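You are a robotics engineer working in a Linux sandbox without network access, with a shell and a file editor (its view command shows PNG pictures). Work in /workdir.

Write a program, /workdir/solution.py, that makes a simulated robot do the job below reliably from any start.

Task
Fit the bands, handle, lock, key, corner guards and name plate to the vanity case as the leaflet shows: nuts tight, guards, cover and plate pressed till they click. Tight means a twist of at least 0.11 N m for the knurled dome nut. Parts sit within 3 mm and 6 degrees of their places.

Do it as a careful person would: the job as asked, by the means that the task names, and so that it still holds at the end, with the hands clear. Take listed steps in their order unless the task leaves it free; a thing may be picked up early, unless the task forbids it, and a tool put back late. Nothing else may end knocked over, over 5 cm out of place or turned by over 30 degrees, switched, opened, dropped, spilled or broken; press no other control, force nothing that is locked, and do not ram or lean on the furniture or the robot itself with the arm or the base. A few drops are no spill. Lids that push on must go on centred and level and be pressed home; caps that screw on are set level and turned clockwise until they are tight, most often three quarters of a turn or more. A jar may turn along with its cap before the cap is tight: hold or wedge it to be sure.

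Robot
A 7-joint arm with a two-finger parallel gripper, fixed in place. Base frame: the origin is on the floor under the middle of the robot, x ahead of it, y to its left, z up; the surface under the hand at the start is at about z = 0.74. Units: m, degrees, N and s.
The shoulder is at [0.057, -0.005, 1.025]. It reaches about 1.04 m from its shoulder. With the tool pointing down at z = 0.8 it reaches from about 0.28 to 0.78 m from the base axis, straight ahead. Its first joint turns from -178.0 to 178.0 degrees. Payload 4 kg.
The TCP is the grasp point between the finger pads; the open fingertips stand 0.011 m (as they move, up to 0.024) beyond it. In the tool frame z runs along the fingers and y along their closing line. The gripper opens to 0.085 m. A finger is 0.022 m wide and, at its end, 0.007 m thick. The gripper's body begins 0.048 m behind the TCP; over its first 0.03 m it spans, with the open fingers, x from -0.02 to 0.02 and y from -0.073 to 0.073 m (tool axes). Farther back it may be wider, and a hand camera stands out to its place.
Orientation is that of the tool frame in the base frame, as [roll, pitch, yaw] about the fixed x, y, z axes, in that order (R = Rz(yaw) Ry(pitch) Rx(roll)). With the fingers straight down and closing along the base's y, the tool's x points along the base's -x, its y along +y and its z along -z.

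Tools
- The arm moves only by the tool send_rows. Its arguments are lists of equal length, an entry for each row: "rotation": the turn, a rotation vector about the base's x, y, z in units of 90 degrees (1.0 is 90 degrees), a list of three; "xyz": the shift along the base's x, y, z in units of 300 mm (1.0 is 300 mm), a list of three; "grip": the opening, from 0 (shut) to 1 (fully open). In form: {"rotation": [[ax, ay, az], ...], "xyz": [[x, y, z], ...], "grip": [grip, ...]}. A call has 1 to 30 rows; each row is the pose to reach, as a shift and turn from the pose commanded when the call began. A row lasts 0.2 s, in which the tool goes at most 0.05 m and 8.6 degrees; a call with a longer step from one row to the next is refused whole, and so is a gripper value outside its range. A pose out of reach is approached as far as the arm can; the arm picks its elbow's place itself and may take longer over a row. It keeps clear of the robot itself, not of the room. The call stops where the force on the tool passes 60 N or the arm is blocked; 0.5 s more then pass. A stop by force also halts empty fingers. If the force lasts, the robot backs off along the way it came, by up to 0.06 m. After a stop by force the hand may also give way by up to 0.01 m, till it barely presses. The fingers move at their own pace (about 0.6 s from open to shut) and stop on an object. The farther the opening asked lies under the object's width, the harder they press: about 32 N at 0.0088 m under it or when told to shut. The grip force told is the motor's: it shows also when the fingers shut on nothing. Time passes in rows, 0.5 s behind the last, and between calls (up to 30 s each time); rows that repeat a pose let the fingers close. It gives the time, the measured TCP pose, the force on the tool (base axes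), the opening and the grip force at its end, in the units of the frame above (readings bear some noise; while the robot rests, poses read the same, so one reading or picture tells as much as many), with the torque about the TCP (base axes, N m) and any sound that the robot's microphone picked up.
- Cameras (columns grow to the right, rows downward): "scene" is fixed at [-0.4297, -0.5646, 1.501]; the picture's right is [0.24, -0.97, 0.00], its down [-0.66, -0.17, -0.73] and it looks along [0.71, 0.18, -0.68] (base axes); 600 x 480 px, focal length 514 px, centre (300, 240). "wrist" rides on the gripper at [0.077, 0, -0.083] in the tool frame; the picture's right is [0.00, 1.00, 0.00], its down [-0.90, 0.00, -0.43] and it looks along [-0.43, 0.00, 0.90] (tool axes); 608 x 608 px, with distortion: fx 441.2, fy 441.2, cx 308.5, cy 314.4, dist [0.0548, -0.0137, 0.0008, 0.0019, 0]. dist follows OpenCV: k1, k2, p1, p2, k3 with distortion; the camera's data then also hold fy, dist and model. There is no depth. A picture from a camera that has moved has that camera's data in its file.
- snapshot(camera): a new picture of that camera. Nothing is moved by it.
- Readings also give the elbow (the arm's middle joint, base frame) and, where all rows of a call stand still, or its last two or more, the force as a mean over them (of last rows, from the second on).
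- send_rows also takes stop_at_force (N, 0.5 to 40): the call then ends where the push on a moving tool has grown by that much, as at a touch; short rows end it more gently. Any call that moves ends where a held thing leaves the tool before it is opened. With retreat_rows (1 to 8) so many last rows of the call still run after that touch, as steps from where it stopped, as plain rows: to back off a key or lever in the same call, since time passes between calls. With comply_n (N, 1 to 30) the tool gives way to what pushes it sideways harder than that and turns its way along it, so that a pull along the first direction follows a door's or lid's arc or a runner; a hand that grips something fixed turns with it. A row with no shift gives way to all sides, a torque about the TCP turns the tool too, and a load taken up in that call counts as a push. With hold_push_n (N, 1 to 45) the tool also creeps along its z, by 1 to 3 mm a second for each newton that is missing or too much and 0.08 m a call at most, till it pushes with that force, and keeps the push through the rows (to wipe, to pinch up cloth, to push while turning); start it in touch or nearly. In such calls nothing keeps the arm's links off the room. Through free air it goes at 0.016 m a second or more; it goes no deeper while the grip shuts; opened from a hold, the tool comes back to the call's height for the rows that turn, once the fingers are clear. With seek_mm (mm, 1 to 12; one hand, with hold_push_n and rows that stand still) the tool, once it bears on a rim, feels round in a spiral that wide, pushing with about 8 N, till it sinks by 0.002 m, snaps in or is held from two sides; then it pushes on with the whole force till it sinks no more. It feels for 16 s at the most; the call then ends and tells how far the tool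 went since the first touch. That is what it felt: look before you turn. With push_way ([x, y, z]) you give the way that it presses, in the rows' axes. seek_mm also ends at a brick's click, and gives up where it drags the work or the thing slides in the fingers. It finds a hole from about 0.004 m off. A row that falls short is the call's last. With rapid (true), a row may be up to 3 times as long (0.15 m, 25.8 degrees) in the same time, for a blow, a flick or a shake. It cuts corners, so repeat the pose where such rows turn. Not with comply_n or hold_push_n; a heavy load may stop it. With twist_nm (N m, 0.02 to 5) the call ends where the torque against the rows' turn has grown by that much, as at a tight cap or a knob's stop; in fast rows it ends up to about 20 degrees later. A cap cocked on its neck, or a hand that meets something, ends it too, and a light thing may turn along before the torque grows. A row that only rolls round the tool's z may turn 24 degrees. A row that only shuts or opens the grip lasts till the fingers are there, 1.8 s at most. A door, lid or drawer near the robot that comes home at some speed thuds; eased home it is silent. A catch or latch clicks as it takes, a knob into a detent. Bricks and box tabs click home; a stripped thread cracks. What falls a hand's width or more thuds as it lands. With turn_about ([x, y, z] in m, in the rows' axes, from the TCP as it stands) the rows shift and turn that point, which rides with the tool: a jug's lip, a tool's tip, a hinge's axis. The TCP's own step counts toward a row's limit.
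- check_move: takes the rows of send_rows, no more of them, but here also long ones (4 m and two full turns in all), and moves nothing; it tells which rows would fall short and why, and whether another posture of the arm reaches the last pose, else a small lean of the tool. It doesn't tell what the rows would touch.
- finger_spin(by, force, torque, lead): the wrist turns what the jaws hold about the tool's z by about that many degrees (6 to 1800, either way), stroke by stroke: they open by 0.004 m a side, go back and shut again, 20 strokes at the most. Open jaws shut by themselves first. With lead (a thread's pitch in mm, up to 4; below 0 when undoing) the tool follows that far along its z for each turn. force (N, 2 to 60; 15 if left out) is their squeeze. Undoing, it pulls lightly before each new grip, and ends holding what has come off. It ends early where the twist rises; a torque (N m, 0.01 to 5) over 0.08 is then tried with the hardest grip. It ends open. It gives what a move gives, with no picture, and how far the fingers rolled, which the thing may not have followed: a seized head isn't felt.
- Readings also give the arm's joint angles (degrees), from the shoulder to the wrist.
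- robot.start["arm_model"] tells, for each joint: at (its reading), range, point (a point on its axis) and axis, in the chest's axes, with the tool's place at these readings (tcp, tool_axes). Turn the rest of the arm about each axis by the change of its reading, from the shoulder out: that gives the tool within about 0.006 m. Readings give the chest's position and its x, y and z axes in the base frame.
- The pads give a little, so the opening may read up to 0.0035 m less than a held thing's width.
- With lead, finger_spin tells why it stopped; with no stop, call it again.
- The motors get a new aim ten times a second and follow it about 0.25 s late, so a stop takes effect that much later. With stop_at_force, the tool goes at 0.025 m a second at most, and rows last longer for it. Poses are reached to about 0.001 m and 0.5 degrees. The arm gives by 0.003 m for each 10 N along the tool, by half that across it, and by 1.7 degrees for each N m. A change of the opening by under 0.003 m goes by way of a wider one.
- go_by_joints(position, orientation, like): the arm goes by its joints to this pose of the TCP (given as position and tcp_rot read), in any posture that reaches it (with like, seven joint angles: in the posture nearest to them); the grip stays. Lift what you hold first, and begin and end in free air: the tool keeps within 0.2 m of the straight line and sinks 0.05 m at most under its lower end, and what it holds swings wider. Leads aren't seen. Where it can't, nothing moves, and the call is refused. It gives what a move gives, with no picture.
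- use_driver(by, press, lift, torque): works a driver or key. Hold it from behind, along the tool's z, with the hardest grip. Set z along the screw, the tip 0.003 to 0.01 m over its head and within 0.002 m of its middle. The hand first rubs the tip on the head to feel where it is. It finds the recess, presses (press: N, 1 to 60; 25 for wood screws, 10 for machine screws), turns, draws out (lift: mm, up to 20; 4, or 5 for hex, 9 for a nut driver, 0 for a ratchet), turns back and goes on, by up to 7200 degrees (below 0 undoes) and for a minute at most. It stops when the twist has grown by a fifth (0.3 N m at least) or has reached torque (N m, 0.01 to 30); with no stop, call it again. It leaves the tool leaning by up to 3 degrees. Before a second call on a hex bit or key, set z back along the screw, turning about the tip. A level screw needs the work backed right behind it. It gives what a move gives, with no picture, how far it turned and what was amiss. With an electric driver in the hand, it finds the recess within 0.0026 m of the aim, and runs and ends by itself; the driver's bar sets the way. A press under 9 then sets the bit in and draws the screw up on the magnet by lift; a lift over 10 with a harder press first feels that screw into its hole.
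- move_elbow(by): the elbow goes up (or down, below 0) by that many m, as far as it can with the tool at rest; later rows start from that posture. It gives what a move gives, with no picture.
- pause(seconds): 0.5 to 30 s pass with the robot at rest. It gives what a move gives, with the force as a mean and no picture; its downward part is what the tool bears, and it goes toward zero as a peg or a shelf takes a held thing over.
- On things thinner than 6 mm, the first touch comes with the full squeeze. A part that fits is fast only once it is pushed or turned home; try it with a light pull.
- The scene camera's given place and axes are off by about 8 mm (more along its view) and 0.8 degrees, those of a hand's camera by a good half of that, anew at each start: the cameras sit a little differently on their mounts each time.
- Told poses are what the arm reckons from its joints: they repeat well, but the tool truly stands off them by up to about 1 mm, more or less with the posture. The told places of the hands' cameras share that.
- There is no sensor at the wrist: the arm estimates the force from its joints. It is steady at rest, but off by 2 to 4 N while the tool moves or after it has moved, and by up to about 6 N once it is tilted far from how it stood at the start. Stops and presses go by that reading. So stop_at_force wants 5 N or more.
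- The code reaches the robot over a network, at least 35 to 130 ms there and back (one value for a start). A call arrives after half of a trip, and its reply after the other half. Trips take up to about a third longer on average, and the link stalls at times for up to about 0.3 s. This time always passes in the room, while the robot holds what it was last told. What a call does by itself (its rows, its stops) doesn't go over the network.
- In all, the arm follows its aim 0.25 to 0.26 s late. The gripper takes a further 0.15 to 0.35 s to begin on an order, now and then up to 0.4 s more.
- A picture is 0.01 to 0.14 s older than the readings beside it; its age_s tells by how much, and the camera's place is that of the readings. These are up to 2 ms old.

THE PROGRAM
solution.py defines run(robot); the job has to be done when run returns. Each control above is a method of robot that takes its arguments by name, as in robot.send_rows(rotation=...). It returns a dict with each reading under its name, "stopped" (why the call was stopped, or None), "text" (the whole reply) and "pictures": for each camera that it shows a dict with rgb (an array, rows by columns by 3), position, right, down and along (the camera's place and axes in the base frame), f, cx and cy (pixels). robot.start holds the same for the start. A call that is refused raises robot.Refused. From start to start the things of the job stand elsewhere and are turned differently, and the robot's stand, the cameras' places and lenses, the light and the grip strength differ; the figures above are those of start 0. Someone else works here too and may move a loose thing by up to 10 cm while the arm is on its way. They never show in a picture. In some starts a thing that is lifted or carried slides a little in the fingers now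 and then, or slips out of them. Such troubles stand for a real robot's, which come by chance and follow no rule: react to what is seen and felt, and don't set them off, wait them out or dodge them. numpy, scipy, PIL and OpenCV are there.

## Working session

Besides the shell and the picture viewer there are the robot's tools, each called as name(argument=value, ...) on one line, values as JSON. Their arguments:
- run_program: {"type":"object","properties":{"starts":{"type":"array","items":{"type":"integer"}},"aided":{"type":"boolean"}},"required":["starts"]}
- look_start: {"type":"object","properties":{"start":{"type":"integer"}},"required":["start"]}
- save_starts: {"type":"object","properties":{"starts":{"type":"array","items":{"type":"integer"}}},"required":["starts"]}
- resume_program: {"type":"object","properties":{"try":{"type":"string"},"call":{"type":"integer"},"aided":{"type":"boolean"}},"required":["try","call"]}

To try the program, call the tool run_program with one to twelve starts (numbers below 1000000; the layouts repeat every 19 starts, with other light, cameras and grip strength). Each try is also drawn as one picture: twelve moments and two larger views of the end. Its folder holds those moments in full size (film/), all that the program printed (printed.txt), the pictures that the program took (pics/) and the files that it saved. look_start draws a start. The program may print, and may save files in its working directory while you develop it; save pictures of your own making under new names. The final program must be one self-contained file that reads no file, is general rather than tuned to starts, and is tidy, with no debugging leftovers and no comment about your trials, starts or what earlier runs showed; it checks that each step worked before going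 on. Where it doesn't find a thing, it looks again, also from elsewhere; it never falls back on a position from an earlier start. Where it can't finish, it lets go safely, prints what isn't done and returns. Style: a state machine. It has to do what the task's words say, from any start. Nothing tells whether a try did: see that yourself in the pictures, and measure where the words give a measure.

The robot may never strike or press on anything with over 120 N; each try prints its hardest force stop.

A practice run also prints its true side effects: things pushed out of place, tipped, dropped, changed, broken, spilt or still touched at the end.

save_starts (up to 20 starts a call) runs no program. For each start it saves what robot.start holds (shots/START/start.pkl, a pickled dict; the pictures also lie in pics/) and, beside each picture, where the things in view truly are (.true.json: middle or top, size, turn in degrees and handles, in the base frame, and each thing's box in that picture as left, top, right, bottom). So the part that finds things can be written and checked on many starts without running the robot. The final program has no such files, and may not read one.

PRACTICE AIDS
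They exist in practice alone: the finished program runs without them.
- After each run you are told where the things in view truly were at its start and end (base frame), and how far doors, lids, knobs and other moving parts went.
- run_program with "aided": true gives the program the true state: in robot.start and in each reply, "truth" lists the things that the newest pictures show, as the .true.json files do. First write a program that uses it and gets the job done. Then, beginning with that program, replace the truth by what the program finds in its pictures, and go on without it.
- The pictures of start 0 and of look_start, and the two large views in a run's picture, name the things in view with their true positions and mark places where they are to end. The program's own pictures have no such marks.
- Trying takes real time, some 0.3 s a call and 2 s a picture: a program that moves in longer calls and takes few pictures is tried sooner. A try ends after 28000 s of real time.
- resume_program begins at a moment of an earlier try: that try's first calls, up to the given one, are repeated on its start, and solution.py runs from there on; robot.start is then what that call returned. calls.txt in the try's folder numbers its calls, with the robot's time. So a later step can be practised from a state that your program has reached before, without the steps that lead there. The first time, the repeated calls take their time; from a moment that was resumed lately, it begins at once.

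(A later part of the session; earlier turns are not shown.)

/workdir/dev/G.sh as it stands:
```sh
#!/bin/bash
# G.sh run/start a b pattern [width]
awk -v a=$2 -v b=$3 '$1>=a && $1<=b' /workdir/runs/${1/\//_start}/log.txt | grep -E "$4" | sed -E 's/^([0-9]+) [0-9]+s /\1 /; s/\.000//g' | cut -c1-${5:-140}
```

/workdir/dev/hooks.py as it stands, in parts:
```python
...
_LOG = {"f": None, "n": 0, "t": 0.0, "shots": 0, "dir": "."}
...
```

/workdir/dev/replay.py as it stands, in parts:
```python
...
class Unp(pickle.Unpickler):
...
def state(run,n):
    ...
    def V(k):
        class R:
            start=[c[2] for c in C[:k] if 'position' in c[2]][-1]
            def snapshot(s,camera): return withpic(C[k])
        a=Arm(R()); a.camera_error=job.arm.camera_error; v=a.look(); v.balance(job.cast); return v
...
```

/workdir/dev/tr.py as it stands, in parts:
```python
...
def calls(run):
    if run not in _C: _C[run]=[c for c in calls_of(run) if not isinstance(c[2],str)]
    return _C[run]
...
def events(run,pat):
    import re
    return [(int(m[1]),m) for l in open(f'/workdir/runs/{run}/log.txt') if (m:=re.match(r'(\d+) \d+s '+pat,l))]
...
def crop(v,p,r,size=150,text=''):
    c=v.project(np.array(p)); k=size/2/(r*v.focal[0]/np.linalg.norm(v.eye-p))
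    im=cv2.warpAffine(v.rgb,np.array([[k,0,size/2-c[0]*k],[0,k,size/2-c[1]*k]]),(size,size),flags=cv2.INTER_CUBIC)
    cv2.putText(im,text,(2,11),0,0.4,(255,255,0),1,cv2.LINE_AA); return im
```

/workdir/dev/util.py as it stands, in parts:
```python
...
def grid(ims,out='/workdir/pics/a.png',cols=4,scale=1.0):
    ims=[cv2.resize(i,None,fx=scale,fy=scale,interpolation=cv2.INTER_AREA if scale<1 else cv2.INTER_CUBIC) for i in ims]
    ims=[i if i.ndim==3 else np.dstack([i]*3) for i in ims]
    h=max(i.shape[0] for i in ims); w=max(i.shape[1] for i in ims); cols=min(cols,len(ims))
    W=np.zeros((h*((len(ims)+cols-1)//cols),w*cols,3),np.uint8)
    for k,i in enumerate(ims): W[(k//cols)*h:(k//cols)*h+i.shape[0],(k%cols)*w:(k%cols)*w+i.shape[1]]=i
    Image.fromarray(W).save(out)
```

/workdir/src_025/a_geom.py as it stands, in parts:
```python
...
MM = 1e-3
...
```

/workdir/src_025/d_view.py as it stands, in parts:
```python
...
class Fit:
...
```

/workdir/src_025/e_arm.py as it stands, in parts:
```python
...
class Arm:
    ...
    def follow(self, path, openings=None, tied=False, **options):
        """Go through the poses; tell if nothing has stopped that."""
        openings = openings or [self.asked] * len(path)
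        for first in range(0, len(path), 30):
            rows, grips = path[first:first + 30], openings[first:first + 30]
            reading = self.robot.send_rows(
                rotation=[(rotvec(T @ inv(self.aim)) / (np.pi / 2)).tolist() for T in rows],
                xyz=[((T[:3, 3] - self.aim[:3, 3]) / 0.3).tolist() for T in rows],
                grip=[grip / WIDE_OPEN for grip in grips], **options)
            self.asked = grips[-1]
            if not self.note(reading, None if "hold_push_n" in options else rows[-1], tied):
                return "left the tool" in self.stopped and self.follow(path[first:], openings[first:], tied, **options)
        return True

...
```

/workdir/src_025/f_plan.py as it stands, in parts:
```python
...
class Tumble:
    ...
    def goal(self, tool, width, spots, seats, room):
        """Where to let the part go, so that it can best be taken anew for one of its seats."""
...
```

```bash
cd /workdir && dev/G.sh 025/31 475 575 '' 200 | sed -E "s/q [-0-9,]+//; s/send_rows//; s/'push_way.*\]\}//" | grep -v -E 'refine|mem|onward'
```

```text
475 held Fit(0.71 224 [555.71 -385.53 856.54 | 0.0 -0.0 -14.8]) [-0.01 0.02 -0.00 | 0.0 0.0 0.0] alt 0.939 0.901 0.858
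475 case Fit(0.94 1200 [486.0 -415.4 826.4 y-134.9 t0.0]) [-0.18 -0.30 0.16 | 0.0 -0.0 0.0]
475 == INSERT nut
476    .  1  w18.2 F [ 0.9 -1.7  0.7] Mz 0.050 z879.0  
477    .  8 {'stop_at_force': 6} w18.2 F [ 0.5 -1.6  1.8] Mz 0.230 z873.9  in row 7: the force on the tool changed by as much as was aske
477 lowered nut [-0.23 0.16 5.36 | 0.1 -0.1 0.1] 0 stopped in row 7: th
477 == SCREW nut
478    .  12 {'hold_push_n': 4,  w18.2 F [ 0.2 -2.2  3.1] Mz 0.040 z873.7  
479    .  1  w18.2 F [ 0.6 -2.7  0.4] Mz 0.040 z873.7  
480    .  1  w22.8 F [ 0.9 -2.2  0.8] Mz -0.110 z874.7  
481    .  9  w22.8 F [-0.4 -0.9  0.7] Mz 0.040 z874.0  
482    .  24  w22.8 F [ 2.7 -0.8  0.8] Mz 0.050 z874.1  
483    .  1  w22.8 F [ 2.7 -0.5  0.9] Mz 0.040 z873.1  
484    .  24  w22.8 F [ 2.3 -1.1  0. ] Mz -0.080 z873.6  
485    .  1  w22.8 F [ 2.7 -1.9  1. ] Mz -0.020 z872.9  
486    .  24  w22.8 F [ 2.8  0.  -0.6] Mz 0.090 z873.6  
487    .  1  w22.8 F [2.  0.3 0.8] Mz 0.100 z872.9  
488    .  24  w23.8 F [3.1 0.2 2.1] Mz 0.020 z872.8  
489    .  1  w23.8 F [1.5 0.  1.9] Mz -0.040 z872.9  
490    .  24  w22.8 F [ 4.7 -0.8  0.4] Mz -0.150 z872.1  
491    .  1  w22.8 F [ 3.3 -0.3  1.6] Mz -0.150 z872.2  
492    .  24  w23.8 F [ 1.9 -1.8  0. ] Mz 0.010 z871.2  
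493    .  1  w23.8 F [ 3.6 -3.   0.3] Mz -0.110 z872.1  
494    .  24  w22.8 F [ 5.9 -1.1 -2.6] Mz -0.080 z870.4  
495    .  1  w22.8 F [ 7.9 -0.9 -1.6] Mz -0.130 z870.7  
496    .  24  w22.8 F [ 8.8 -1.7 -1.9] Mz -0.110 z868.2  
497    .  1  w22.8 F [ 9.1 -0.1 -1. ] Mz -0.070 z868.3  
498    .  24  w23.1 F [ 6.   0.8 -1.3] Mz 0.080 z867.9  
499    .  1  w23.1 F [ 6.5  0.4 -1.8] Mz -0.070 z869.4  
500    .  24  w23.1 F [ 6.6 -0.6 -1.5] Mz -0.060 z870.1  
501    .  1  w22.8 F [ 6.4 -2.2 -2.5] Mz 0 z870.1  
502    .  24  w22.8 F [ 5.8 -0.4  1.7] Mz 0 z871.1  
503    .  1  w22.8 F [ 3.9 -0.6  1.9] Mz 0.130 z871.1  
504    .  24  w22.8 F [ 4.2 -0.2 -0.9] Mz -0.080 z870.7  
505    .  1  w22.4 F [ 4.2 -1.3  1.8] Mz 0.110 z868.8  
506    .  24  w22.8 F [ 1.2 -0.6  0.1] Mz 0.010 z868.7  
507    .  1  w22.8 F [ 0.8 -1.6  2.5] Mz 0.220 z866.1  
508    .  1  w18.2 F [0.1 0.6 2. ] Mz 0.210 z866.1  
509    .  11 {'hold_push_n': 8,  w18.2 F [-0.5  1.6  6.1] Mz 0.050 z865.9  
510    .  1  w18.2 F [1.  1.2 3.2] Mz 0.040 z865.9  
511    .  1  w22.8 F [ 1.2 -2.6 -1.3] Mz 0.160 z866.0  
512    .  1  w22.8 F [ 0.6 -1.6  0. ] Mz 0.070 z866.4  
513    .  9  w22.8 F [ 2.4 -0.1  0. ] Mz -0.200 z867.0  
514    .  1  w17.5 F [ 1.9  2.1 -0.3] Mz -0.020 z866.9  
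515    .  11 {'hold_push_n': 8,  w17.5 F [-0.8  0.8  9. ] Mz 0.070 z866.7  
516    .  1  w17.5 F [0.6 0.  5.1] Mz 0.040 z866.7  
517    .  1  w22.4 F [ 1.2 -2.   1.3] Mz -0.010 z866.7  
518    .  1  w22.4 F [ 1.1 -1.7  1. ] Mz 0.040 z867.1  
519    .  9  w22.4 F [ 0.9 -1.9  1.5] Mz 0 z868.4  
520    .  16  w23.1 F [ 1.  -1.7 -0.4] Mz 0.190 z869.4  
521    .  1  w23.1 F [ 1.2 -0.2  0.5] Mz 0.120 z888.8  
522    .  1  w0.0 F [ 1.5 -1.7  0. ] Mz 0.040 z889.8  
523    .  6 {'stop_at_force': 5} w0.0 F [ 0.5 -0.2  0.9] Mz 0.160 z880.4  in row 6: the force on the tool changed by as much as was aske
524    .  4 {'hold_push_n': 5,  w0.0 F [-0.7  0.7  5. ] Mz 0.130 z880.3  
525    .  1  w0.0 F [-0.1  0.1  2.8] Mz 0.110 z880.3  
525 nut rest -2 -2.272
526    .  2  w0.0 F [ 0.8 -0.9 -2.1] Mz -0.070 z901.3  
527    .  1  w22.8 F [ 0.7 -0.8 -2.5] Mz -0.090 z901.4  
527 SETBACK SCREW nut the nut has not taken the thread
527 == RECOVER nut
528    . pause 0 {'seconds': 0.5} w22.8 F [ 0.8 -0.7 -2.4] Mz -0.090 z901.4  
528 == CHOOSE nut
528 == INSPECT nut
529    .  4  w22.8 F [ 1.8 -2.8  0.1] Mz -0.110 z933.8  
530    .  1  w85.1 F [ 1.8 -2.6  0.3] Mz -0.050 z933.6  
532    .  8  w85.1 F [0.4 0.  0. ] Mz 0.100 z927.6  
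533 match nut Fit(0.70 322 [555.14 -383.28 843.40 | 2.4 -2.6 -10.3])
533 == PLAN nut
533 grasp nut 18 [0.0 0.0 26.1 y0.0 t180.0] 30 0 0 [-70.00 28.00 16.00 | 0.0 0.0 0.0] [555.2 -385.5 842.4 y-59.9 t0.0]
533 == PICK nut
534    .  1  w29.7 F [-0.1 -1.4  0.9] Mz 0.140 z927.3  
535    .  5  w29.7 F [ 1.2 -0.3 -0.1] Mz -0.050 z904.1  
536 before grasp Fit(0.72 496 [554.77 -383.50 843.33 | 0.0 -0.0 -13.7]) (0.732 175.287)
537    .  1  w29.7 F [ 1.9 -0.3  1.2] Mz 0.020 z887.9  
538    .  5 {'stop_at_force': 8} w29.7 F [ 1.1 -2.   3. ] Mz 0.080 z871.2  
538 at grasp [0.07 0.60 -1.78 | 0.1 0.1 0.0]
539    .  1  w14.9 F [-0.7 -1.2 10. ] Mz -0.080 z875.9  
539 SQUEEZE nut 18 13.600 0 10 14.900
540    .  7 {'stop_at_force': 8} w21.5 F [ 0.6 -1.7  1.7] Mz 0.050 z879.4  in row 4: the held thing left the tool; the commanded pose is 
540 SETBACK PICK nut the part has slipped out of the fingers
540 == RECOVER nut
541    . pause 0 {'seconds': 0.5} w7.9 F [ 0.9 -1.2  0.7] Mz -0.030 z879.4  
542    .  1  w30.0 F [ 0.8 -1.5  0.4] Mz -0.020 z879.4  
543    .  4  w30.0 F [ 0.2 -1.5 -1.1] Mz -0.030 z919.9  
543 == CHOOSE nut
543 == SEARCH nut
544    .  5  w30.0 F [ 1.9 -0.6  0.5] Mz -0.160 z1060.6  
545    .  1  w85.1 F [1.7 0.3 1.7] Mz 0.030 z1060.1  
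547    .  8  w85.1 F [ 0.9 -2.1  0.5] Mz 0.200 z1043.3  
549    .  15  w85.1 F [-0.8 -0.8  0.7] Mz 0.070 z1044.0  
550 ransack nut Fit(0.63 261 [553.78 -384.02 843.19 | -1.0 3.0 -0.7])
550 == INSPECT nut
551    .  8  w85.1 F [ 1.9 -2.2  0.6] Mz 0.150 z935.5  
553    .  8  w85.1 F [ 0.7 -1.9 -0.3] Mz 0.100 z929.4  
555    . go_by_joints 0  w85.1 F [ 1.1 -1.2 -0.9] Mz 0.070 z966.1  
556    .  2  w85.1 F [-0.3  1.1  1.8] Mz 0.140 z920.6  
557 match nut Fit(0.69 452 [554.40 -383.33 843.01 | -2.1 5.6 0.0])
557 == PLAN nut
557 grasp nut 18 [-0.0 -0.0 26.1 y-45.0 t180.0] 30 0 0 [-70.00 28.00 16.00 | 0.0 0.0 0.0] [555.23 -385.55 842.38 | -0.0 0.0 -14.9]
557 == PICK nut
558    .  1  w30.7 F [ 0.  -1.6  0.2] Mz 0.170 z920.3  
559    .  7  w30.7 F [ 0.6 -0.3  0.6] Mz 0.230 z903.9  
560 before grasp Fit(0.63 651 [554.71 -383.22 843.02 | -0.0 0.0 -2.8]) (0.669 175.830)
561    .  1  w30.7 F [ 1.7 -1.4  0.6] Mz 0.020 z887.7  
562    .  5 {'stop_at_force': 8} w30.7 F [-0.2 -0.8  1.9] Mz -0.010 z868.5  
562 at grasp [-0.18 -0.42 0.62 | 0.0 -0.2 0.0]
563    .  1  w18.2 F [-1.4 -1.6  1.9] Mz -0.130 z868.4  
563 SQUEEZE nut 18 13.600 0 10 18.200
564    .  7 {'stop_at_force': 8} w18.2 F [-1.9  3.   2.2] Mz 0 z868.6  in row 3: the force on the tool changed by as much as was aske
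565    .  1  w18.2 F [-3.8  5.8  2.4] Mz -0.060 z868.6  
565 == SCREW nut
566    .  12 {'hold_push_n': 4,  w18.2 F [-6.6  1.1  4.8] Mz 0.290 z867.9  
567    .  1  w18.2 F [-7.1  1.   3. ] Mz 0.210 z867.9  
568    .  1  w22.8 F [ 1.9 -2.4  0.3] Mz 0.200 z868.3  
569    .  14  w22.8 F [-0.8 -1.9  0.7] Mz 0.100 z871.2  
570    .  24  w23.1 F [ 2.4 -2.5 -0.6] Mz 0.140 z871.3  
571    .  1  w23.1 F [ 1.4  0.6 -1.4] Mz 0.150 z873.1  
572    .  24  w0.0 F [-0.3 -2.3  0.8] Mz -0.130 z880.5  in row 12: the held thing left the tool; the commanded pose is
572    REFUSED  row 1 steps farther than a row can; nothing moved
572 SETBACK SCREW nut row 1 steps farther than a row can; nothing moved
572 == RECOVER nut
573    . pause 0 {'seconds': 0.5} w0.0 F [-0.1 -2.4  0.2] Mz -0.160 z880.6  
574    .  1  w30.0 F [-0.3 -1.4  0.6] Mz -0.140 z880.5  
575    .  4  w30.0 F [ 1.2 -0.1  0.9] Mz -0.040 z920.5  
575 == CHOOSE nut
575 == INSPECT nut
```

```bash
cd /workdir && cat > dev/t47.py <<'E'
"drift in SCREW"
from tr import *
lib._LOG['print']=False
R=sys.argv[1]
for d in sorted(glob.glob(f'/workdir/runs/{R}_start*')):
    run=os.path.basename(d); C=calls(run)
    ends=[n for n,_ in events(run,'== ')]
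    for n,_ in events(run,'== SCREW'):
        e=min(k for k in ends if k>n)
        ks=[k for k in range(n,e+1) if C[k][0]=='send_rows' and len(C[k][1]['grip'])==24]
        if not ks: continue
        P=np.array([C[k][2]['position'] for k in [ks[0]-1]+ks])/MM; P-=P[0]; P[1:,2]+=np.minimum(np.arange(len(P)-1)*0.4,4.7)
        rest=[m[2] for k,m in events(run,'nut rest (.*)') if n<k<=e]
        case=[m[2] for k,m in events(run,r'case Fit.*\) (\[.*)') if e<=k<=e+1][:1]
        print(run[4:],n,'q',np.round(C[ks[0]][2]['joint angles']).astype(int),'xy %.1f z %.1f %.1f'%(np.linalg.norm(P[:,:2],axis=1).max(),P[:,2].min(),P[:,2].max()),'grip %.0f'%C[n+1][2]['grip_force'],rest,*case)
E
./py dev/t47.py 025
```

```text
start19 406 q [-53  52   3  56  -2  72 -51] xy 0.9 z 0.0 1.5 grip 17 ['-0.300 -2.770'] [0.13 -0.19 0.12 | -0.0 -0.0 -0.0]
start19 484 q [-59  54   2  52  -1  74 -47] xy 1.4 z -0.7 1.0 grip 17 ['-0.200 -2.502'] [-0.39 -1.17 0.17 | 0.0 -0.0 0.4]
start19 560 q [-54  35   3  92  -2  53 -48] xy 1.1 z -1.9 0.0 grip 19 ['-0.300 -2.505'] [0.71 -0.00 0.42 | 0.0 -0.0 0.1]
start19 640 q [-59  36   5  89  -3  55 -41] xy 2.3 z -1.2 0.4 grip 17 ['-0.300 -2.620'] [-0.64 -0.88 0.01 | 0.0 0.0 -0.4]
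start20 424 q [-42  44   0  75   0  62  27] xy 1.2 z -1.0 2.4 grip 34 ['-0.400 -2.809'] [-0.83 -0.20 0.08 | -0.0 0.0 -0.1]
start20 541 q [-43  51  -1  59   1  69  27] xy 2.9 z -0.9 2.5 grip 36 ['-0.200 -2.897'] [-0.58 -1.13 0.14 | 0.0 0.0 0.8]
start20 613 q [-59  45  -5  72   4  64  39] xy 1.5 z 0.0 2.7 grip 31 ['-0.400 -3.042'] [-0.00 -0.75 0.03 | 0.0 -0.0 -0.1]
start20 685 q [-55  52   0  56   0  71  41] xy 2.5 z -0.1 1.1 grip 35 ['-0.500 -3.060'] [1.03 -1.34 0.09 | 0.0 -0.0 -0.7]
start21 451 q [-32  46   0  71   0  63  18] xy 1.5 z 0.0 2.4 grip 34 ['-0.400 -1.431'] [-1.21 -1.64 0.16 | -0.0 0.0 0.2]
start21 525 q [-34  54  -1  55   1  72  18] xy 2.3 z 0.0 3.6 grip 28 ['-0.500 -1.302'] [0.11 -1.17 -0.25 | -0.0 -0.0 0.6]
start21 597 q [-51  44  -9  75   7  62  27] xy 1.0 z 0.0 3.0 grip 32 ['-0.300 -1.440'] [0.04 -0.29 0.10 | -0.0 -0.0 -0.0]
start21 671 q [-46  51   1  59  -1  69  32] xy 4.9 z 0.0 3.8 grip 28 []
start21 716 q [-40  52  14  59 -12  71  39] xy 8.4 z 0.0 5.0 grip 34 ['-3.500 -13.441']
start22 384 q [ -4  26   2 110  -1  45 -44] xy 1.7 z -0.2 1.1 grip 22 ['-0.400 -2.802'] [-0.43 0.22 -0.11 | 0.0 0.0 -0.1]
start22 456 q [  3  24   1 112  -1  45 -51] xy 2.0 z -0.6 0.6 grip 25 ['-0.300 -2.751'] [-0.70 -1.32 -0.10 | -0.0 0.0 0.6]
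start22 532 q [ -1  40   2  82  -1  58 -47] xy 1.4 z 0.0 1.7 grip 24 ['-0.100 -2.782'] [0.05 -0.47 -0.01 | -0.0 -0.0 -0.1]
start22 606 q [  5  39   2  84  -2  57 -52] xy 3.2 z -0.5 1.4 grip 26 ['-0.300 -2.895'] [-0.09 -1.05 -0.09 | -0.0 0.0 -0.3]
start23 391 q [-48  46   1  69  -1  64  40] xy 1.2 z -0.5 1.1 grip 29 ['-0.400 -2.128'] [-0.71 0.05 -0.13 | -0.0 -0.0 -0.1]
start23 463 q [-48  54   0  52   0  74  39] xy 0.6 z -0.3 0.6 grip 26 ['-0.300 -2.001'] [-0.43 -0.89 -0.13 | 0.0 0.0 0.4]
start23 555 q [-59  52   5  58  -4  71  55] xy 1.4 z -0.8 1.4 grip 31 ['-0.000 -2.465'] [0.37 -0.09 0.03 | 0.0 -0.0 0.1]
start23 723 q [-60  61  -2  38   2  81  50] xy 2.0 z -0.7 0.2 grip 26 ['-0.400 -1.924'] [0.80 -1.27 0.13 | 0.0 0.0 -0.7]
start24 433 q [-55  22   1 116   0  42 -56] xy 1.3 z -0.5 0.7 grip 29 ['-0.000 -3.503'] [-1.19 -0.06 0.07 | -0.0 0.0 -0.1]
start24 507 q [-47  22  -1 115   0  42 114] xy 1.3 z -0.4 0.5 grip 31 ['-0.600 -3.290'] [-0.89 -0.99 0.28 | -0.0 -0.0 0.5]
start24 581 q [-53  37   3  88  -2  55 -55] xy 1.6 z -0.4 1.0 grip 26 ['-0.500 -3.238'] [0.02 -0.47 0.04 | 0.0 -0.0 -0.1]
start24 677 q [-49  37  -2  88   2  55 115] xy 2.3 z 0.0 1.2 grip 31 ['-0.400 -3.198'] [-0.48 -1.79 0.32 | -0.1 0.1 -0.6]
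start28 458 q [ 20  21   1 117   0  42 -58] xy 1.0 z -1.0 0.8 grip 30 ['-0.400 -3.109'] [-1.26 -0.36 -0.08 | 0.0 0.0 -0.1]
start28 632 q [ 26  22  -3 116   2  42 110] xy 1.7 z -1.5 0.0 grip 37 ['0.100 -3.532'] [-0.95 -0.85 0.04 | 0.0 -0.0 0.6]
start28 704 q [ 12  36 -12  90   9  54 -66] xy 1.6 z -0.8 0.5 grip 35 ['-0.300 -3.128'] [0.13 -0.82 -0.02 | 0.0 -0.0 -0.1]
start29 403 q [-42  37   0  87   0  55  28] xy 1.7 z 0.0 2.1 grip 22 ['-0.100 -2.629'] [-1.54 -0.86 0.03 | -0.0 0.0 0.1]
start29 497 q [-41  44   1  73  -1  62  28] xy 1.7 z -0.6 0.1 grip 19 ['-0.100 -2.413'] [-0.33 -1.25 0.01 | -0.0 0.0 0.7]
start29 569 q [-60  39  -4  84   3  57  42] xy 1.2 z -0.8 0.8 grip 20 ['-0.500 -2.302'] [-0.20 -0.27 -0.18 | 0.0 0.0 -0.1]
start29 643 q [-56  46   0  71   0  64  42] xy 3.0 z -1.3 0.9 grip 20 ['-0.300 -2.498'] [1.72 -1.50 -0.09 | -0.0 -0.0 -0.9]
start31 372 q [-29  45  16  73 -13  64  32] xy 1.0 z -1.8 0.0 grip 29 ['-0.600 -3.946'] [-0.21 -0.26 -0.05 | -0.0 -0.0 -0.0]
start31 477 q [-37  52   1  57  -1  71  24] xy 2.3 z -3.0 1.1 grip 30 ['-2.000 -2.272']
start31 565 q [-44  53 -14  56  12  72  16] xy 4.5 z 0.0 9.7 grip 34 []
start31 591 q [-44  53 -15  57  13  72  16] xy 7.9 z -5.5 11.7 grip 33 []
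start31 630 q [-40  52  -6  57   5  72  19] xy 10.0 z -0.2 7.3 grip 28 []
start32 384 q [-59  31 -16 101  12  49 100] xy 1.0 z 0.0 1.2 grip 23 ['-0.300 -3.020'] [-0.28 0.02 0.16 | 0.0 0.0 -0.1]
start32 479 q [-42  32  -2  98   1  51 102] xy 2.2 z 0.0 0.9 grip 24 ['-0.300 -2.731'] [-0.13 -0.86 0.22 | 0.0 -0.0 0.6]
start32 577 q [-51  45  -2  71   2  63 112] xy 1.8 z 0.0 2.8 grip 24 ['-0.400 -2.987'] [0.22 -0.18 0.14 | 0.0 0.0 -0.2]
start32 671 q [-46  47  -2  68   2  65 107] xy 5.3 z 0.0 4.4 grip 21 ['-0.400 -2.746'] [0.30 -0.96 0.31 | -0.0 0.1 -0.5]
start36 362 q [ -6  29   2 104  -1  47 -37] xy 1.2 z -0.7 1.0 grip 18 ['-0.400 -3.034'] [-0.52 -0.15 -0.07 | -0.0 -0.0 -0.0]
start36 436 q [  2  27   2 107  -1  46 -45] xy 1.9 z -0.3 0.9 grip 17 ['-0.400 -2.941'] [-0.97 -1.35 -0.06 | -0.0 0.0 0.8]
start36 512 q [ -1  44   1  75   0  62 -43] xy 1.8 z 0.0 2.4 grip 16 ['-0.400 -2.892'] [0.05 -0.25 0.03 | -0.0 -0.0 -0.0]
start36 627 q [  4  42   0  78   0  60 -47] xy 3.1 z -1.0 1.7 grip 18 ['-0.500 -2.943'] [0.75 -0.04 -0.17 | 0.0 0.0 -0.2]
start37 488 q [-51  35   2  92  -1  53  28] xy 1.4 z -0.4 2.7 grip 23 ['-0.700 -3.185'] [-0.33 0.13 0.19 | -0.0 -0.0 -0.1]
start37 564 q [-50  29   1 104   0  48  26] xy 1.6 z -0.6 0.7 grip 24 ['-0.100 -3.833'] [-0.28 -1.05 -0.02 | 0.0 -0.0 0.5]
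start37 658 q [-35  38   2  87  -1  55  12] xy 1.9 z -0.3 2.2 grip 21 ['-0.400 -3.085'] [0.56 -0.22 0.18 | 0.0 -0.0 0.0]
start37 785 q [-34  32   0  97   0  51   8] xy 1.9 z -0.7 1.8 grip 24 ['-0.300 -3.495'] [0.61 -0.59 0.02 | -0.0 -0.0 -0.5]
```

```bash
cd /workdir && cat > /tmp/t.py <<'E'
from tr import *
lib._LOG['print']=False
for run,a,b in (('025_start21',668,700),('025_start32',668,720)):
    C=calls(run); cum=np.array(C[a][2]['position'])/MM; o=cum.copy()
    for k in range(a+1,b+1):
        c=C[k]
        if c[0]!='send_rows': continue
        d=np.array(c[1]['xyz'][-1])*300; cum=cum+d; p=np.array(c[2]['position'])/MM
        if c[2]['stopped'] or 'hold_push_n' in c[1]: cum=p.copy()
        print(k,len(c[1]['grip']),'cmd',d.round(1),'cum',(cum-o).round(1),'pos',(p-o).round(1),'diff',(p-cum).round(1),np.round(c[2]['tcp_rot'],1),'F',c[2]['wrist_force'],'t',c[2]['time'])
    print(C[a+10][2]['text'])
E
./py /tmp/t.py
```

```text
670 1 cmd [ 0.2 -0.1 -2.9] cum [ 0.2 -0.1 -2.9] pos [ 0.4 -0.2 -2. ] diff [ 0.2 -0.1  0.9] [179.9   0.1 -14.1] F [-0.5, 0.2, -1.4] t 1456.5
671 8 cmd [ -0.  -0. -15.] cum [ 0.8 -0.8 -6.2] pos [ 0.8 -0.8 -6.2] diff [0. 0. 0.] [179.9   0.2 -14.1] F [-0.5, 0.3, -0.9] t 1458.3
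672 12 cmd [0. 0. 0.] cum [ 0.8 -0.4 -7.1] pos [ 0.8 -0.4 -7.1] diff [0. 0. 0.] [179.6  -0.1 -73.7] F [-1.8, 0.7, 3.7] t 1461.2
673 1 cmd [0.  0.  1.1] cum [ 0.8 -0.4 -6. ] pos [ 0.8 -0.4 -7.1] diff [ 0.   0.  -1.1] [179.6  -0.1 -73.7] F [-1.8, 0.5, 2.6] t 1462.0
674 1 cmd [0. 0. 0.] cum [ 0.8 -0.4 -6. ] pos [ 0.7 -0.4 -6.6] diff [-0.1  0.  -0.6] [179.6   0.  -73.8] F [-0.7, -0.3, -0.9] t 1463.8
675 9 cmd [-0.1 -0.2 -1.2] cum [ 0.7 -0.6 -7.1] pos [  2.1  -0.1 -10.5] diff [ 1.4  0.5 -3.4] [180.   -0.2 -13.9] F [2.7, -1.1, -3.1] t 1466.1
676 24 cmd [0. 0. 0.] cum [ 0.7 -0.6 -7.1] pos [ 1.6 -0.7 -9.8] diff [ 0.9 -0.1 -2.7] [179.9   0.  -14.1] F [2.3, 0.9, -1.0] t 1475.4
677 1 cmd [-1.4 -0.5  1.8] cum [-0.7 -1.1 -5.3] pos [ 0.7 -0.9 -9.7] diff [ 1.4  0.2 -4.4] [179.9  -0.2 -14.1] F [5.2, -0.6, -3.2] t 1476.2
678 24 cmd [0. 0. 0.] cum [-0.7 -1.1 -5.3] pos [ 1.2 -0.7 -8.5] diff [ 1.9  0.4 -3.2] [179.7   0.  -13.5] F [3.3, -1.3, -3.3] t 1485.6
679 1 cmd [0.  0.3 0.6] cum [-0.7 -0.8 -4.7] pos [ 0.7 -1.  -8. ] diff [ 1.4 -0.2 -3.3] [179.8  -0.1 -13.7] F [2.7, -1.4, -3.5] t 1486.4
680 24 cmd [0. 0. 0.] cum [-0.7 -0.8 -4.7] pos [ 0.9 -0.6 -7.5] diff [ 1.6  0.2 -2.8] [179.9   0.3 -13.6] F [2.6, -1.0, -1.5] t 1496.0
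681 1 cmd [ 0.   0.2 -0.9] cum [-0.7 -0.6 -5.6] pos [ 0.6 -0.7 -7.5] diff [ 1.3 -0.1 -1.9] [-180.     0.3  -13.8] F [2.7, -0.7, -0.7] t 1496.7
682 24 cmd [0. 0. 0.] cum [-0.7 -0.6 -5.6] pos [ 0.9  0.  -8.7] diff [ 1.6  0.6 -3.1] [179.7   0.2 -13.9] F [2.0, -0.1, -0.9] t 1506.0
683 1 cmd [ 0.   0.  -1.1] cum [-0.6 -0.6 -6.6] pos [ 0.7 -0.2 -8.7] diff [ 1.3  0.4 -2.1] [179.8   0.1 -14.1] F [1.6, 0.1, -0.6] t 1506.7
684 24 cmd [0. 0. 0.] cum [-0.6 -0.6 -6.6] pos [ 0.6 -0.5 -9.9] diff [ 1.2  0.1 -3.3] [179.7   0.  -13.9] F [3.5, -0.7, -2.6] t 1515.8
685 1 cmd [ 0.  -0.1 -0.7] cum [-0.6 -0.7 -7.3] pos [ 0.3 -0.9 -9.8] diff [ 0.9 -0.2 -2.5] [-179.9    0.2  -13.7] F [2.9, -0.3, -1.7] t 1516.5
686 24 cmd [0. 0. 0.] cum [-0.6 -0.7 -7.3] pos [  0.5  -0.7 -10.7] diff [ 1.1 -0.  -3.4] [179.8   0.1 -13.8] F [3.4, -1.1, -2.8] t 1526.0
687 1 cmd [ 0.1  0.1 -0.5] cum [-0.5 -0.6 -7.8] pos [  0.3  -0.7 -10.6] diff [ 0.8 -0.1 -2.8] [179.8   0.  -13.9] F [3.1, -1.1, -3.2] t 1526.8
688 24 cmd [0. 0. 0.] cum [-0.5 -0.6 -7.8] pos [  0.7  -0.1 -11.3] diff [ 1.2  0.5 -3.5] [179.7   0.3 -14.1] F [2.5, -1.3, -1.9] t 1536.2
689 1 cmd [ 0.1  0.  -0.4] cum [-0.5 -0.6 -8.2] pos [  0.4  -0.4 -11.2] diff [ 0.9  0.2 -3. ] [179.8   0.1 -14.3] F [3.0, -1.9, -1.9] t 1537.0
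690 24 cmd [0. 0. 0.] cum [-0.5 -0.6 -8.2] pos [  0.7  -0.2 -11.3] diff [ 1.2  0.4 -3.1] [179.8   0.2 -13.7] F [2.4, -0.2, -2.5] t 1546.5
691 1 cmd [ 0.  -0.  -0.4] cum [-0.4 -0.6 -8.6] pos [  0.3  -0.5 -11.2] diff [ 0.7  0.1 -2.6] [179.9   0.1 -14. ] F [1.8, -0.7, -2.0] t 1547.2
692 24 cmd [0. 0. 0.] cum [-0.4 -0.6 -8.6] pos [  0.3  -0.4 -11.9] diff [ 0.7  0.2 -3.3] [179.6   0.4 -13.8] F [2.5, -0.7, -2.4] t 1556.3
693 1 cmd [ 0.1 -0.  -0.4] cum [-0.4 -0.6 -9.1] pos [  0.1  -0.5 -11.9] diff [ 0.5  0.1 -2.8] [179.7   0.4 -14.1] F [2.5, -0.6, -1.8] t 1557.0
694 24 cmd [0. 0. 0.] cum [-0.4 -0.6 -9.1] pos [  0.   -0.6 -12.3] diff [ 0.4  0.  -3.2] [180.    0.3 -14. ] F [2.4, -0.7, -2.4] t 1566.6
695 1 cmd [ 0.1 -0.  -0.4] cum [-0.3 -0.6 -9.4] pos [ -0.2  -0.8 -12.3] diff [ 0.1 -0.2 -2.9] [-179.9    0.3  -14.2] F [2.3, -0.1, -0.7] t 1567.4
696 24 cmd [0. 0. 0.] cum [-0.3 -0.6 -9.4] pos [  0.2  -0.6 -12.7] diff [ 0.5  0.  -3.3] [179.8   0.2 -13.9] F [1.3, -1.1, -1.3] t 1577.1
697 1 cmd [ 0.1  0.  -0.4] cum [-0.2 -0.6 -9.8] pos [ -0.1  -0.9 -12.7] diff [ 0.1 -0.3 -2.9] [179.9   0.1 -14.4] F [1.8, -1.2, -0.1] t 1577.8
698 24 cmd [0. 0. 0.] cum [-0.2 -0.6 -9.8] pos [ -0.2  -0.7 -13.5] diff [ 0.  -0.1 -3.7] [179.9   0.3 -14.1] F [1.6, -2.3, 0.0] t 1588.0
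699 1 cmd [ 0.1  0.  -0.3] cum [ -0.1  -0.6 -10.1] pos [ -0.2  -0.7 -13.5] diff [-0.1 -0.1 -3.4] [179.9   0.2 -14.1] F [1.6, -2.2, -0.3] t 1588.8
700 24 cmd [0. 0. 0.] cum [ -2.8  -0.5 -14. ] pos [ -2.8  -0.5 -14. ] diff [0. 0. 0.] [-179.9    0.3  -50.7] F [1.0, -2.4, -1.8] t 1593.5
time: 1485.6
position: [0.492, -0.4476, 0.8705]
tcp_rot: [179.7, 0.0, -13.5]
wrist_force: [3.3, -1.3, -3.3]
wrist_torque: [0.1, -0.22, -0.05]
gripper_width: 0.0227
grip_force: 0.1
joint angles: [-45.8, 50.9, 0.5, 59.5, -0.1, 69.4, 32.7]
elbow: [0.2841, -0.238, 1.2902]
joints allow a turn about the tool's z of: [230.0, -160.0]
chest position: [0.0001, -0.0001, 1.0249]
chest axes: [[1.0, 0.0, -0.0001], [0.0, 1.0, 0.0], [0.0001, 0.0, 1.0]]
670 1 cmd [-0.  -0.  -2.7] cum [-0.  -0.  -2.7] pos [-0.2  0.1 -2. ] diff [-0.2  0.1  0.7] [-179.9    0.2   62.9] F [-0.2, -0.5, 0.5] t 1424.3
671 8 cmd [ -0.  -0. -15.] cum [-0.2  0.4 -7.4] pos [-0.2  0.4 -7.4] diff [0. 0. 0.] [-179.9    0.2   62.9] F [0.2, 0.4, -1.5] t 1425.8
672 12 cmd [0. 0. 0.] cum [-0.3  0.5 -7.6] pos [-0.3  0.5 -7.6] diff [0. 0. 0.] [179.5  -0.2   3. ] F [0.6, -0.4, 2.7] t 1428.9
673 1 cmd [0.  0.  0.8] cum [-0.3  0.5 -6.8] pos [-0.3  0.4 -7.6] diff [ 0.  -0.1 -0.8] [179.5  -0.2   2.9] F [0.4, -0.3, 3.2] t 1429.7
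674 1 cmd [0. 0. 0.] cum [-0.3  0.5 -6.8] pos [ 0.7  0.2 -8.2] diff [ 1.  -0.3 -1.4] [179.4  -0.2   3. ] F [1.2, -0.8, 2.4] t 1430.9
675 9 cmd [-0.1 -0.4 -0.6] cum [-0.4  0.1 -7.3] pos [  0.1   0.9 -10.1] diff [ 0.5  0.8 -2.8] [-179.9    0.1   62.7] F [1.7, 1.7, -1.1] t 1433.3
676 24 cmd [0. 0. 0.] cum [-0.4  0.1 -7.3] pos [  0.3   0.8 -10. ] diff [ 0.7  0.7 -2.7] [-180.     0.3   63.4] F [2.1, 2.8, -1.5] t 1442.5
677 1 cmd [-0.5 -0.8  1.5] cum [-0.8 -0.7 -5.8] pos [ 0.   0.7 -9.6] diff [ 0.8  1.4 -3.8] [-180.     0.1   63.3] F [2.7, 2.1, -3.1] t 1443.3
678 24 cmd [0. 0. 0.] cum [-0.8 -0.7 -5.8] pos [ 0.4  0.5 -8.4] diff [ 1.2  1.2 -2.6] [179.9   0.   63.6] F [0.8, 2.8, -0.8] t 1452.3
679 1 cmd [-0.4 -0.6  0.6] cum [-1.2 -1.3 -5.2] pos [-1.6 -2.1 -7.8] diff [-0.4 -0.8 -2.6] [179.8   0.2  62.9] F [-0.2, -0.7, 0.0] t 1453.2
680 24 cmd [0. 0. 0.] cum [-1.2 -1.3 -5.2] pos [-2.5 -3.7 -6.5] diff [-1.3 -2.4 -1.3] [179.9   0.3  62.8] F [-0.7, -1.6, 1.0] t 1462.2
681 1 cmd [ 1.2  2.2 -1.6] cum [ 0.   0.9 -6.7] pos [-0.3 -0.3 -7.9] diff [-0.3 -1.2 -1.2] [179.9   0.3  62.5] F [0.1, -1.7, 2.1] t 1463.0
682 24 cmd [0. 0. 0.] cum [ 0.   0.9 -6.7] pos [-0.5  0.9 -9.9] diff [-0.5  0.  -3.2] [-179.8    0.1   62.7] F [1.1, 0.6, -1.3] t 1473.1
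683 1 cmd [-0.1  0.4 -1.9] cum [-0.   1.2 -8.6] pos [ -0.4   1.  -11.5] diff [-0.4 -0.2 -2.9] [-179.8    0.    63.2] F [2.0, 0.2, -0.8] t 1473.9
684 24 cmd [0. 0. 0.] cum [-0.   1.2 -8.6] pos [ -0.6   0.9 -11.6] diff [-0.6 -0.3 -3. ] [179.9  -0.2  63.3] F [1.5, 0.0, -1.5] t 1482.7
685 1 cmd [ 0.  -0.5  0.5] cum [-0.   0.8 -8.1] pos [ -0.7   0.9 -11.1] diff [-0.7  0.1 -3. ] [179.9  -0.2  63. ] F [0.3, -0.1, -2.5] t 1483.5
686 24 cmd [0. 0. 0.] cum [-0.   0.8 -8.1] pos [ -0.2   0.5 -11.3] diff [-0.2 -0.3 -3.2] [-179.9   -0.1   63. ] F [0.1, 1.2, -0.4] t 1492.8
687 1 cmd [ 0.1 -0.3 -0.1] cum [ 0.1  0.5 -8.2] pos [ -0.4   0.3 -11.4] diff [-0.5 -0.2 -3.2] [-179.9   -0.1   63. ] F [0.7, -0.4, 0.2] t 1493.6
688 24 cmd [0. 0. 0.] cum [ 0.1  0.5 -8.2] pos [ -0.2   0.3 -11.3] diff [-0.3 -0.2 -3.1] [179.9  -0.1  63.2] F [1.2, 0.3, -2.6] t 1502.2
689 1 cmd [ 0.  -0.1 -0.2] cum [ 0.1  0.5 -8.4] pos [ -0.4   0.3 -11.4] diff [-0.5 -0.2 -3. ] [180.   -0.1  62.8] F [0.8, -0.2, -2.1] t 1503.0
690 24 cmd [0. 0. 0.] cum [ 0.1  0.5 -8.4] pos [  0.1  -0.1 -11.3] diff [-0.  -0.6 -2.9] [179.8  -0.1  63.1] F [0.7, 0.6, 1.0] t 1512.4
691 1 cmd [ 0.  -0.  -0.3] cum [ 0.1  0.4 -8.7] pos [ -0.3   0.  -11.7] diff [-0.4 -0.4 -3. ] [179.9  -0.1  63. ] F [1.9, 1.1, 0.6] t 1513.2
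692 24 cmd [0. 0. 0.] cum [ 0.1  0.4 -8.7] pos [ -0.2   0.1 -11.3] diff [-0.3 -0.3 -2.6] [179.7   0.   63.2] F [0.7, 0.3, -1.4] t 1522.6
693 1 cmd [-0.   0.  -0.3] cum [ 0.1  0.4 -9. ] pos [ -0.4   0.2 -12.1] diff [-0.5 -0.2 -3.1] [179.8   0.   62.9] F [-0.1, 0.0, -0.8] t 1523.4
694 24 cmd [0. 0. 0.] cum [ 0.1  0.4 -9. ] pos [ -0.2   0.2 -12. ] diff [-0.3 -0.2 -3. ] [179.9   0.1  63.4] F [0.7, -0.5, 0.3] t 1532.5
695 1 cmd [ 0.  -0.  -0.4] cum [ 0.1  0.4 -9.4] pos [ -0.7   0.3 -12.5] diff [-0.8 -0.1 -3.1] [-180.     0.    63.1] F [0.7, -0.8, 0.1] t 1533.3
696 24 cmd [0. 0. 0.] cum [ 0.1  0.4 -9.4] pos [ -0.3   0.  -12.3] diff [-0.4 -0.4 -2.9] [179.8   0.1  63.1] F [0.3, -0.2, -0.8] t 1542.3
697 1 cmd [ 0.  -0.  -0.4] cum [ 0.2  0.4 -9.7] pos [ -0.1  -0.2 -12.8] diff [-0.3 -0.6 -3.1] [179.9   0.2  62.9] F [0.3, 0.0, -0.6] t 1543.1
698 24 cmd [0. 0. 0.] cum [ 0.2  0.4 -9.7] pos [ -0.2  -0.1 -12.5] diff [-0.4 -0.5 -2.8] [179.8   0.1  63.3] F [0.4, -1.2, -1.9] t 1552.4
699 1 cmd [-0.   0.  -0.3] cum [  0.1   0.4 -10. ] pos [ -0.5   0.  -12.8] diff [-0.6 -0.4 -2.8] [179.9   0.   62.9] F [0.8, -1.5, -1.0] t 1554.0
700 24 cmd [0. 0. 0.] cum [  0.1   0.4 -10. ] pos [ -0.2  -0.2 -12.4] diff [-0.3 -0.6 -2.4] [-179.9   -0.2   63.1] F [1.1, -1.2, -0.7] t 1563.1
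701 1 cmd [ 0.  0. -2.] cum [  0.1   0.4 -12. ] pos [ -0.4   0.  -15. ] diff [-0.5 -0.4 -3. ] [-179.9   -0.2   62.8] F [1.7, -1.7, -0.1] t 1563.9
702 1 cmd [0. 0. 0.] cum [  0.1   0.4 -12. ] pos [ -0.4   0.2 -15. ] diff [-0.5 -0.2 -3. ] [-179.9   -0.2   62.8] F [0.9, -1.1, -0.3] t 1565.1
703 11 cmd [0. 0. 0.] cum [  0.1  -0.9 -15.7] pos [  0.1  -0.9 -15.7] diff [0. 0. 0.] [-180.    -0.2    7.2] F [-1.5, -1.0, 6.9] t 1568.0
704 1 cmd [0.  0.  2.1] cum [  0.1  -0.9 -13.6] pos [  0.1  -1.  -15.7] diff [ 0.  -0.1 -2.1] [-180.    -0.2    7.1] F [-1.1, -1.0, 5.1] t 1568.8
705 1 cmd [0. 0. 0.] cum [  0.1  -0.9 -13.6] pos [  0.1  -1.  -15.7] diff [ 0.  -0.1 -2.1] [-180.    -0.2    7.1] F [0.3, -2.1, -0.5] t 1570.7
706 1 cmd [-0.5  1.   3.3] cum [ -0.4   0.1 -10.3] pos [ -0.7   1.3 -15.8] diff [-0.3  1.2 -5.5] [179.9   0.4   6.6] F [0.0, -1.0, 0.1] t 1571.5
707 9 cmd [ 0.3 -1.2  0.9] cum [-0.  -1.1 -9.3] pos [ -0.7   0.  -14.7] diff [-0.7  1.1 -5.4] [-179.9    0.1   62.7] F [0.5, -0.8, -1.6] t 1573.9
708 1 cmd [0. 0. 0.] cum [-0.  -1.1 -9.3] pos [ -0.6   0.  -14.9] diff [-0.6  1.1 -5.6] [180.    0.1  63.2] F [0.8, -1.4, -0.6] t 1575.3
709 11 cmd [0. 0. 0.] cum [  0.8  -0.8 -15.6] pos [  0.8  -0.8 -15.6] diff [0. 0. 0.] [179.8  -0.3   7.2] F [0.7, -0.3, 5.4] t 1578.4
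710 1 cmd [0.  0.  1.6] cum [  0.8  -0.8 -14. ] pos [  0.8  -0.8 -15.6] diff [ 0.   0.  -1.6] [179.8  -0.3   7.1] F [0.2, 0.1, 5.1] t 1579.2
711 1 cmd [0. 0. 0.] cum [  0.8  -0.8 -14. ] pos [  0.8  -0.8 -15.6] diff [ 0.   0.  -1.6] [179.8  -0.3   7.1] F [0.6, -0.8, -1.9] t 1581.2
712 1 cmd [-1.2  0.9  3.2] cum [ -0.4   0.1 -10.7] pos [ -1.2   0.5 -15.7] diff [-0.8  0.4 -5. ] [-179.9    0.3    6.7] F [2.4, -2.6, -0.5] t 1582.0
713 9 cmd [ 0.8 -0.4  2.8] cum [ 0.5 -0.3 -7.9] pos [ -1.    0.6 -14.1] diff [-1.5  0.9 -6.2] [179.9   0.2  62.8] F [-1.1, -1.5, -0.6] t 1584.4
714 16 cmd [0. 0. 0.] cum [ 0.5 -0.3 -7.9] pos [ -0.8   0.5 -14. ] diff [-1.3  0.8 -6.1] [-179.9   -0.2   63.1] F [0.4, -1.6, -0.9] t 1590.8
715 1 cmd [ 0.6 -0.5 21.2] cum [ 1.1 -0.8 13.4] pos [-0.2 -0.1  7.3] diff [-1.3  0.7 -6.1] [-179.9   -0.2   63. ] F [0.6, -1.0, -1.7] t 1591.6
716 1 cmd [0. 0. 0.] cum [ 1.1 -0.8 13.4] pos [-0.1 -0.1  7.4] diff [-1.2  0.7 -6. ] [-179.9   -0.2   63. ] F [0.7, -0.4, -1.3] t 1592.8
717 7 cmd [ -0.1   0.1 -12.1] cum [-0.1 -0.2 -0.4] pos [-0.1 -0.2 -0.4] diff [0. 0. 0.] [-179.9   -0.2   63. ] F [-0.7, 0.1, 0.4] t 1595.0
718 4 cmd [0. 0. 0.] cum [ 0.1 -0.4 -0.4] pos [ 0.1 -0.4 -0.4] diff [0. 0. 0.] [180.   -0.2  63. ] F [-1.0, 1.1, 5.0] t 1596.4
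719 1 cmd [0.  0.  1.5] cum [ 0.1 -0.4  1.1] pos [ 0.1 -0.4 -0.4] diff [ 0.   0.  -1.5] [180.   -0.2  63. ] F [-0.5, 0.5, 3.5] t 1597.2
720 2 cmd [-0.5  0.5 22.5] cum [-0.4  0.1 23.6] pos [-1.2  1.4 20.6] diff [-0.8  1.3 -3. ] [179.9   0.1  63. ] F [0.7, -1.3, -0.5] t 1598.2
time: 1452.3
position: [0.4812, -0.4162, 0.8718]
tcp_rot: [179.9, 0.0, 63.6]
wrist_force: [0.8, 2.8, -0.8]
wrist_torque: [0.09, -0.2, -0.11]
gripper_width: 0.0228
grip_force: 0.1
joint angles: [-45.7, 46.8, -1.9, 68.1, 1.5, 65.0, 107.4]
elbow: [0.2698, -0.223, 1.3129]
joints allow a turn about the tool's z of: [320.0, -90.0]
chest position: [0.0001, 0.0, 1.025]
chest axes: [[1.0, 0.0, -0.0001], [0.0, 1.0, -0.0001], [0.0001, 0.0001, 1.0]]
```

```bash
cd /workdir && cat > /tmp/t.py <<'E'
from tr import *
lib._LOG['print']=False
ims=[]
for run,a,b in (('025_start21',666,775),('025_start31',472,560)):
    job=state(run,a+5); p=job.grasp.goal[:3,3]
    for k in [k for k in job.shots if a<=k<=b][:6]: ims.append(crop(job.V(k),p,0.045,300,f'{run} {k}'))
grid(ims,cols=4)
E
./py /tmp/t.py; dev/G.sh 025/21 704 722 '' 200 | sed -E 's/q [-0-9,]+//; s/send_rows//'
```

```text
704    .  2  w30.1 F [-0.8 -0.6 -1.8] Mz -0.110 z931.6  
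705    .  1  w85.1 F [-0.6 -0.3 -1.9] Mz -0.020 z931.5  
707    .  8  w85.1 F [ 0.2 -0.2 -1. ] Mz 0.040 z926.3  
708 match nut Fit(0.77 348 [487.8 -447.4 840.7 y140.2 t2.7])
708 refine Fit(0.81 348 [487.8 -447.4 840.7 y140.5 t2.9]) Fit(0.80 348 [488.1 -447.2 840.6 y140.9 t0.0])
708 == PLAN nut
708 grasp nut 18 [-0.0 -0.0 26.1 y150.0 t180.0] 30 0 0 [70.00 28.00 16.00 | 0.0 0.0 0.0] [491.5 -447.5 839.4 y136.0 t0.1]
708 == PICK nut
709    .  1  w30.4 F [-0.2 -0.8 -1.2] Mz 0.040 z926.2  
710    .  5  w30.4 F [ 0.1 -0.7 -1.4] Mz 0.010 z901.2  
711 refine Fit(0.75 542 [487.7 -447.5 840.8 y140.8 t3.1]) Fit(0.74 542 [487.8 -447.3 840.9 y140.1 t0.0])
711 before grasp Fit(0.74 542 [487.8 -447.3 840.9 y140.1 t0.0]) (0.748 193.413)
712    .  1  w30.4 F [-0.8 -1.3 -0.4] Mz -0.020 z885.5  
713    .  5 {'stop_at_force': 8} w30.4 F [-0.2 -1.5 -0.3] Mz 0.080 z866.8  
713 at grasp [-0.09 -0.09 0.20 | 0.1 -0.0 0.1]
714    .  1  w17.6 F [-0.7 -1.4  0.1] Mz 0.020 z867.1  
714 SQUEEZE nut 18 13.600 0 10 17.600
715    .  7 {'stop_at_force': 8} w17.6 F [-3.5  0.5 -0.6] Mz 0.020 z867.0  in row 3: the force on the tool changed by as much as was aske
716    .  1  w17.6 F [-6.6  3.5 -0.7] Mz 0 z867.0  
716 == SCREW nut
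717    .  12 {'hold_push_n': 4, 'push_way': [0, 0, -1]} w17.6 F [-11.2   4.    3.7] Mz -0.010 z866.9  
718    .  1  w17.6 F [-10.2   3.    1.9] Mz -0.030 z866.9  
719    .  1  w22.4 F [ 1.  -0.8 -0.4] Mz -0.030 z867.5  
720    .  17  w22.7 F [-1.8 -0.7 -1. ] Mz 0.010 z867.4  
721    .  24  w22.7 F [ 0.1  0.1 -0.9] Mz -0.180 z868.1  
722    .  1  w23.0 F [ 5.2 -0.1 -2.9] Mz -0.090 z869.4  
```

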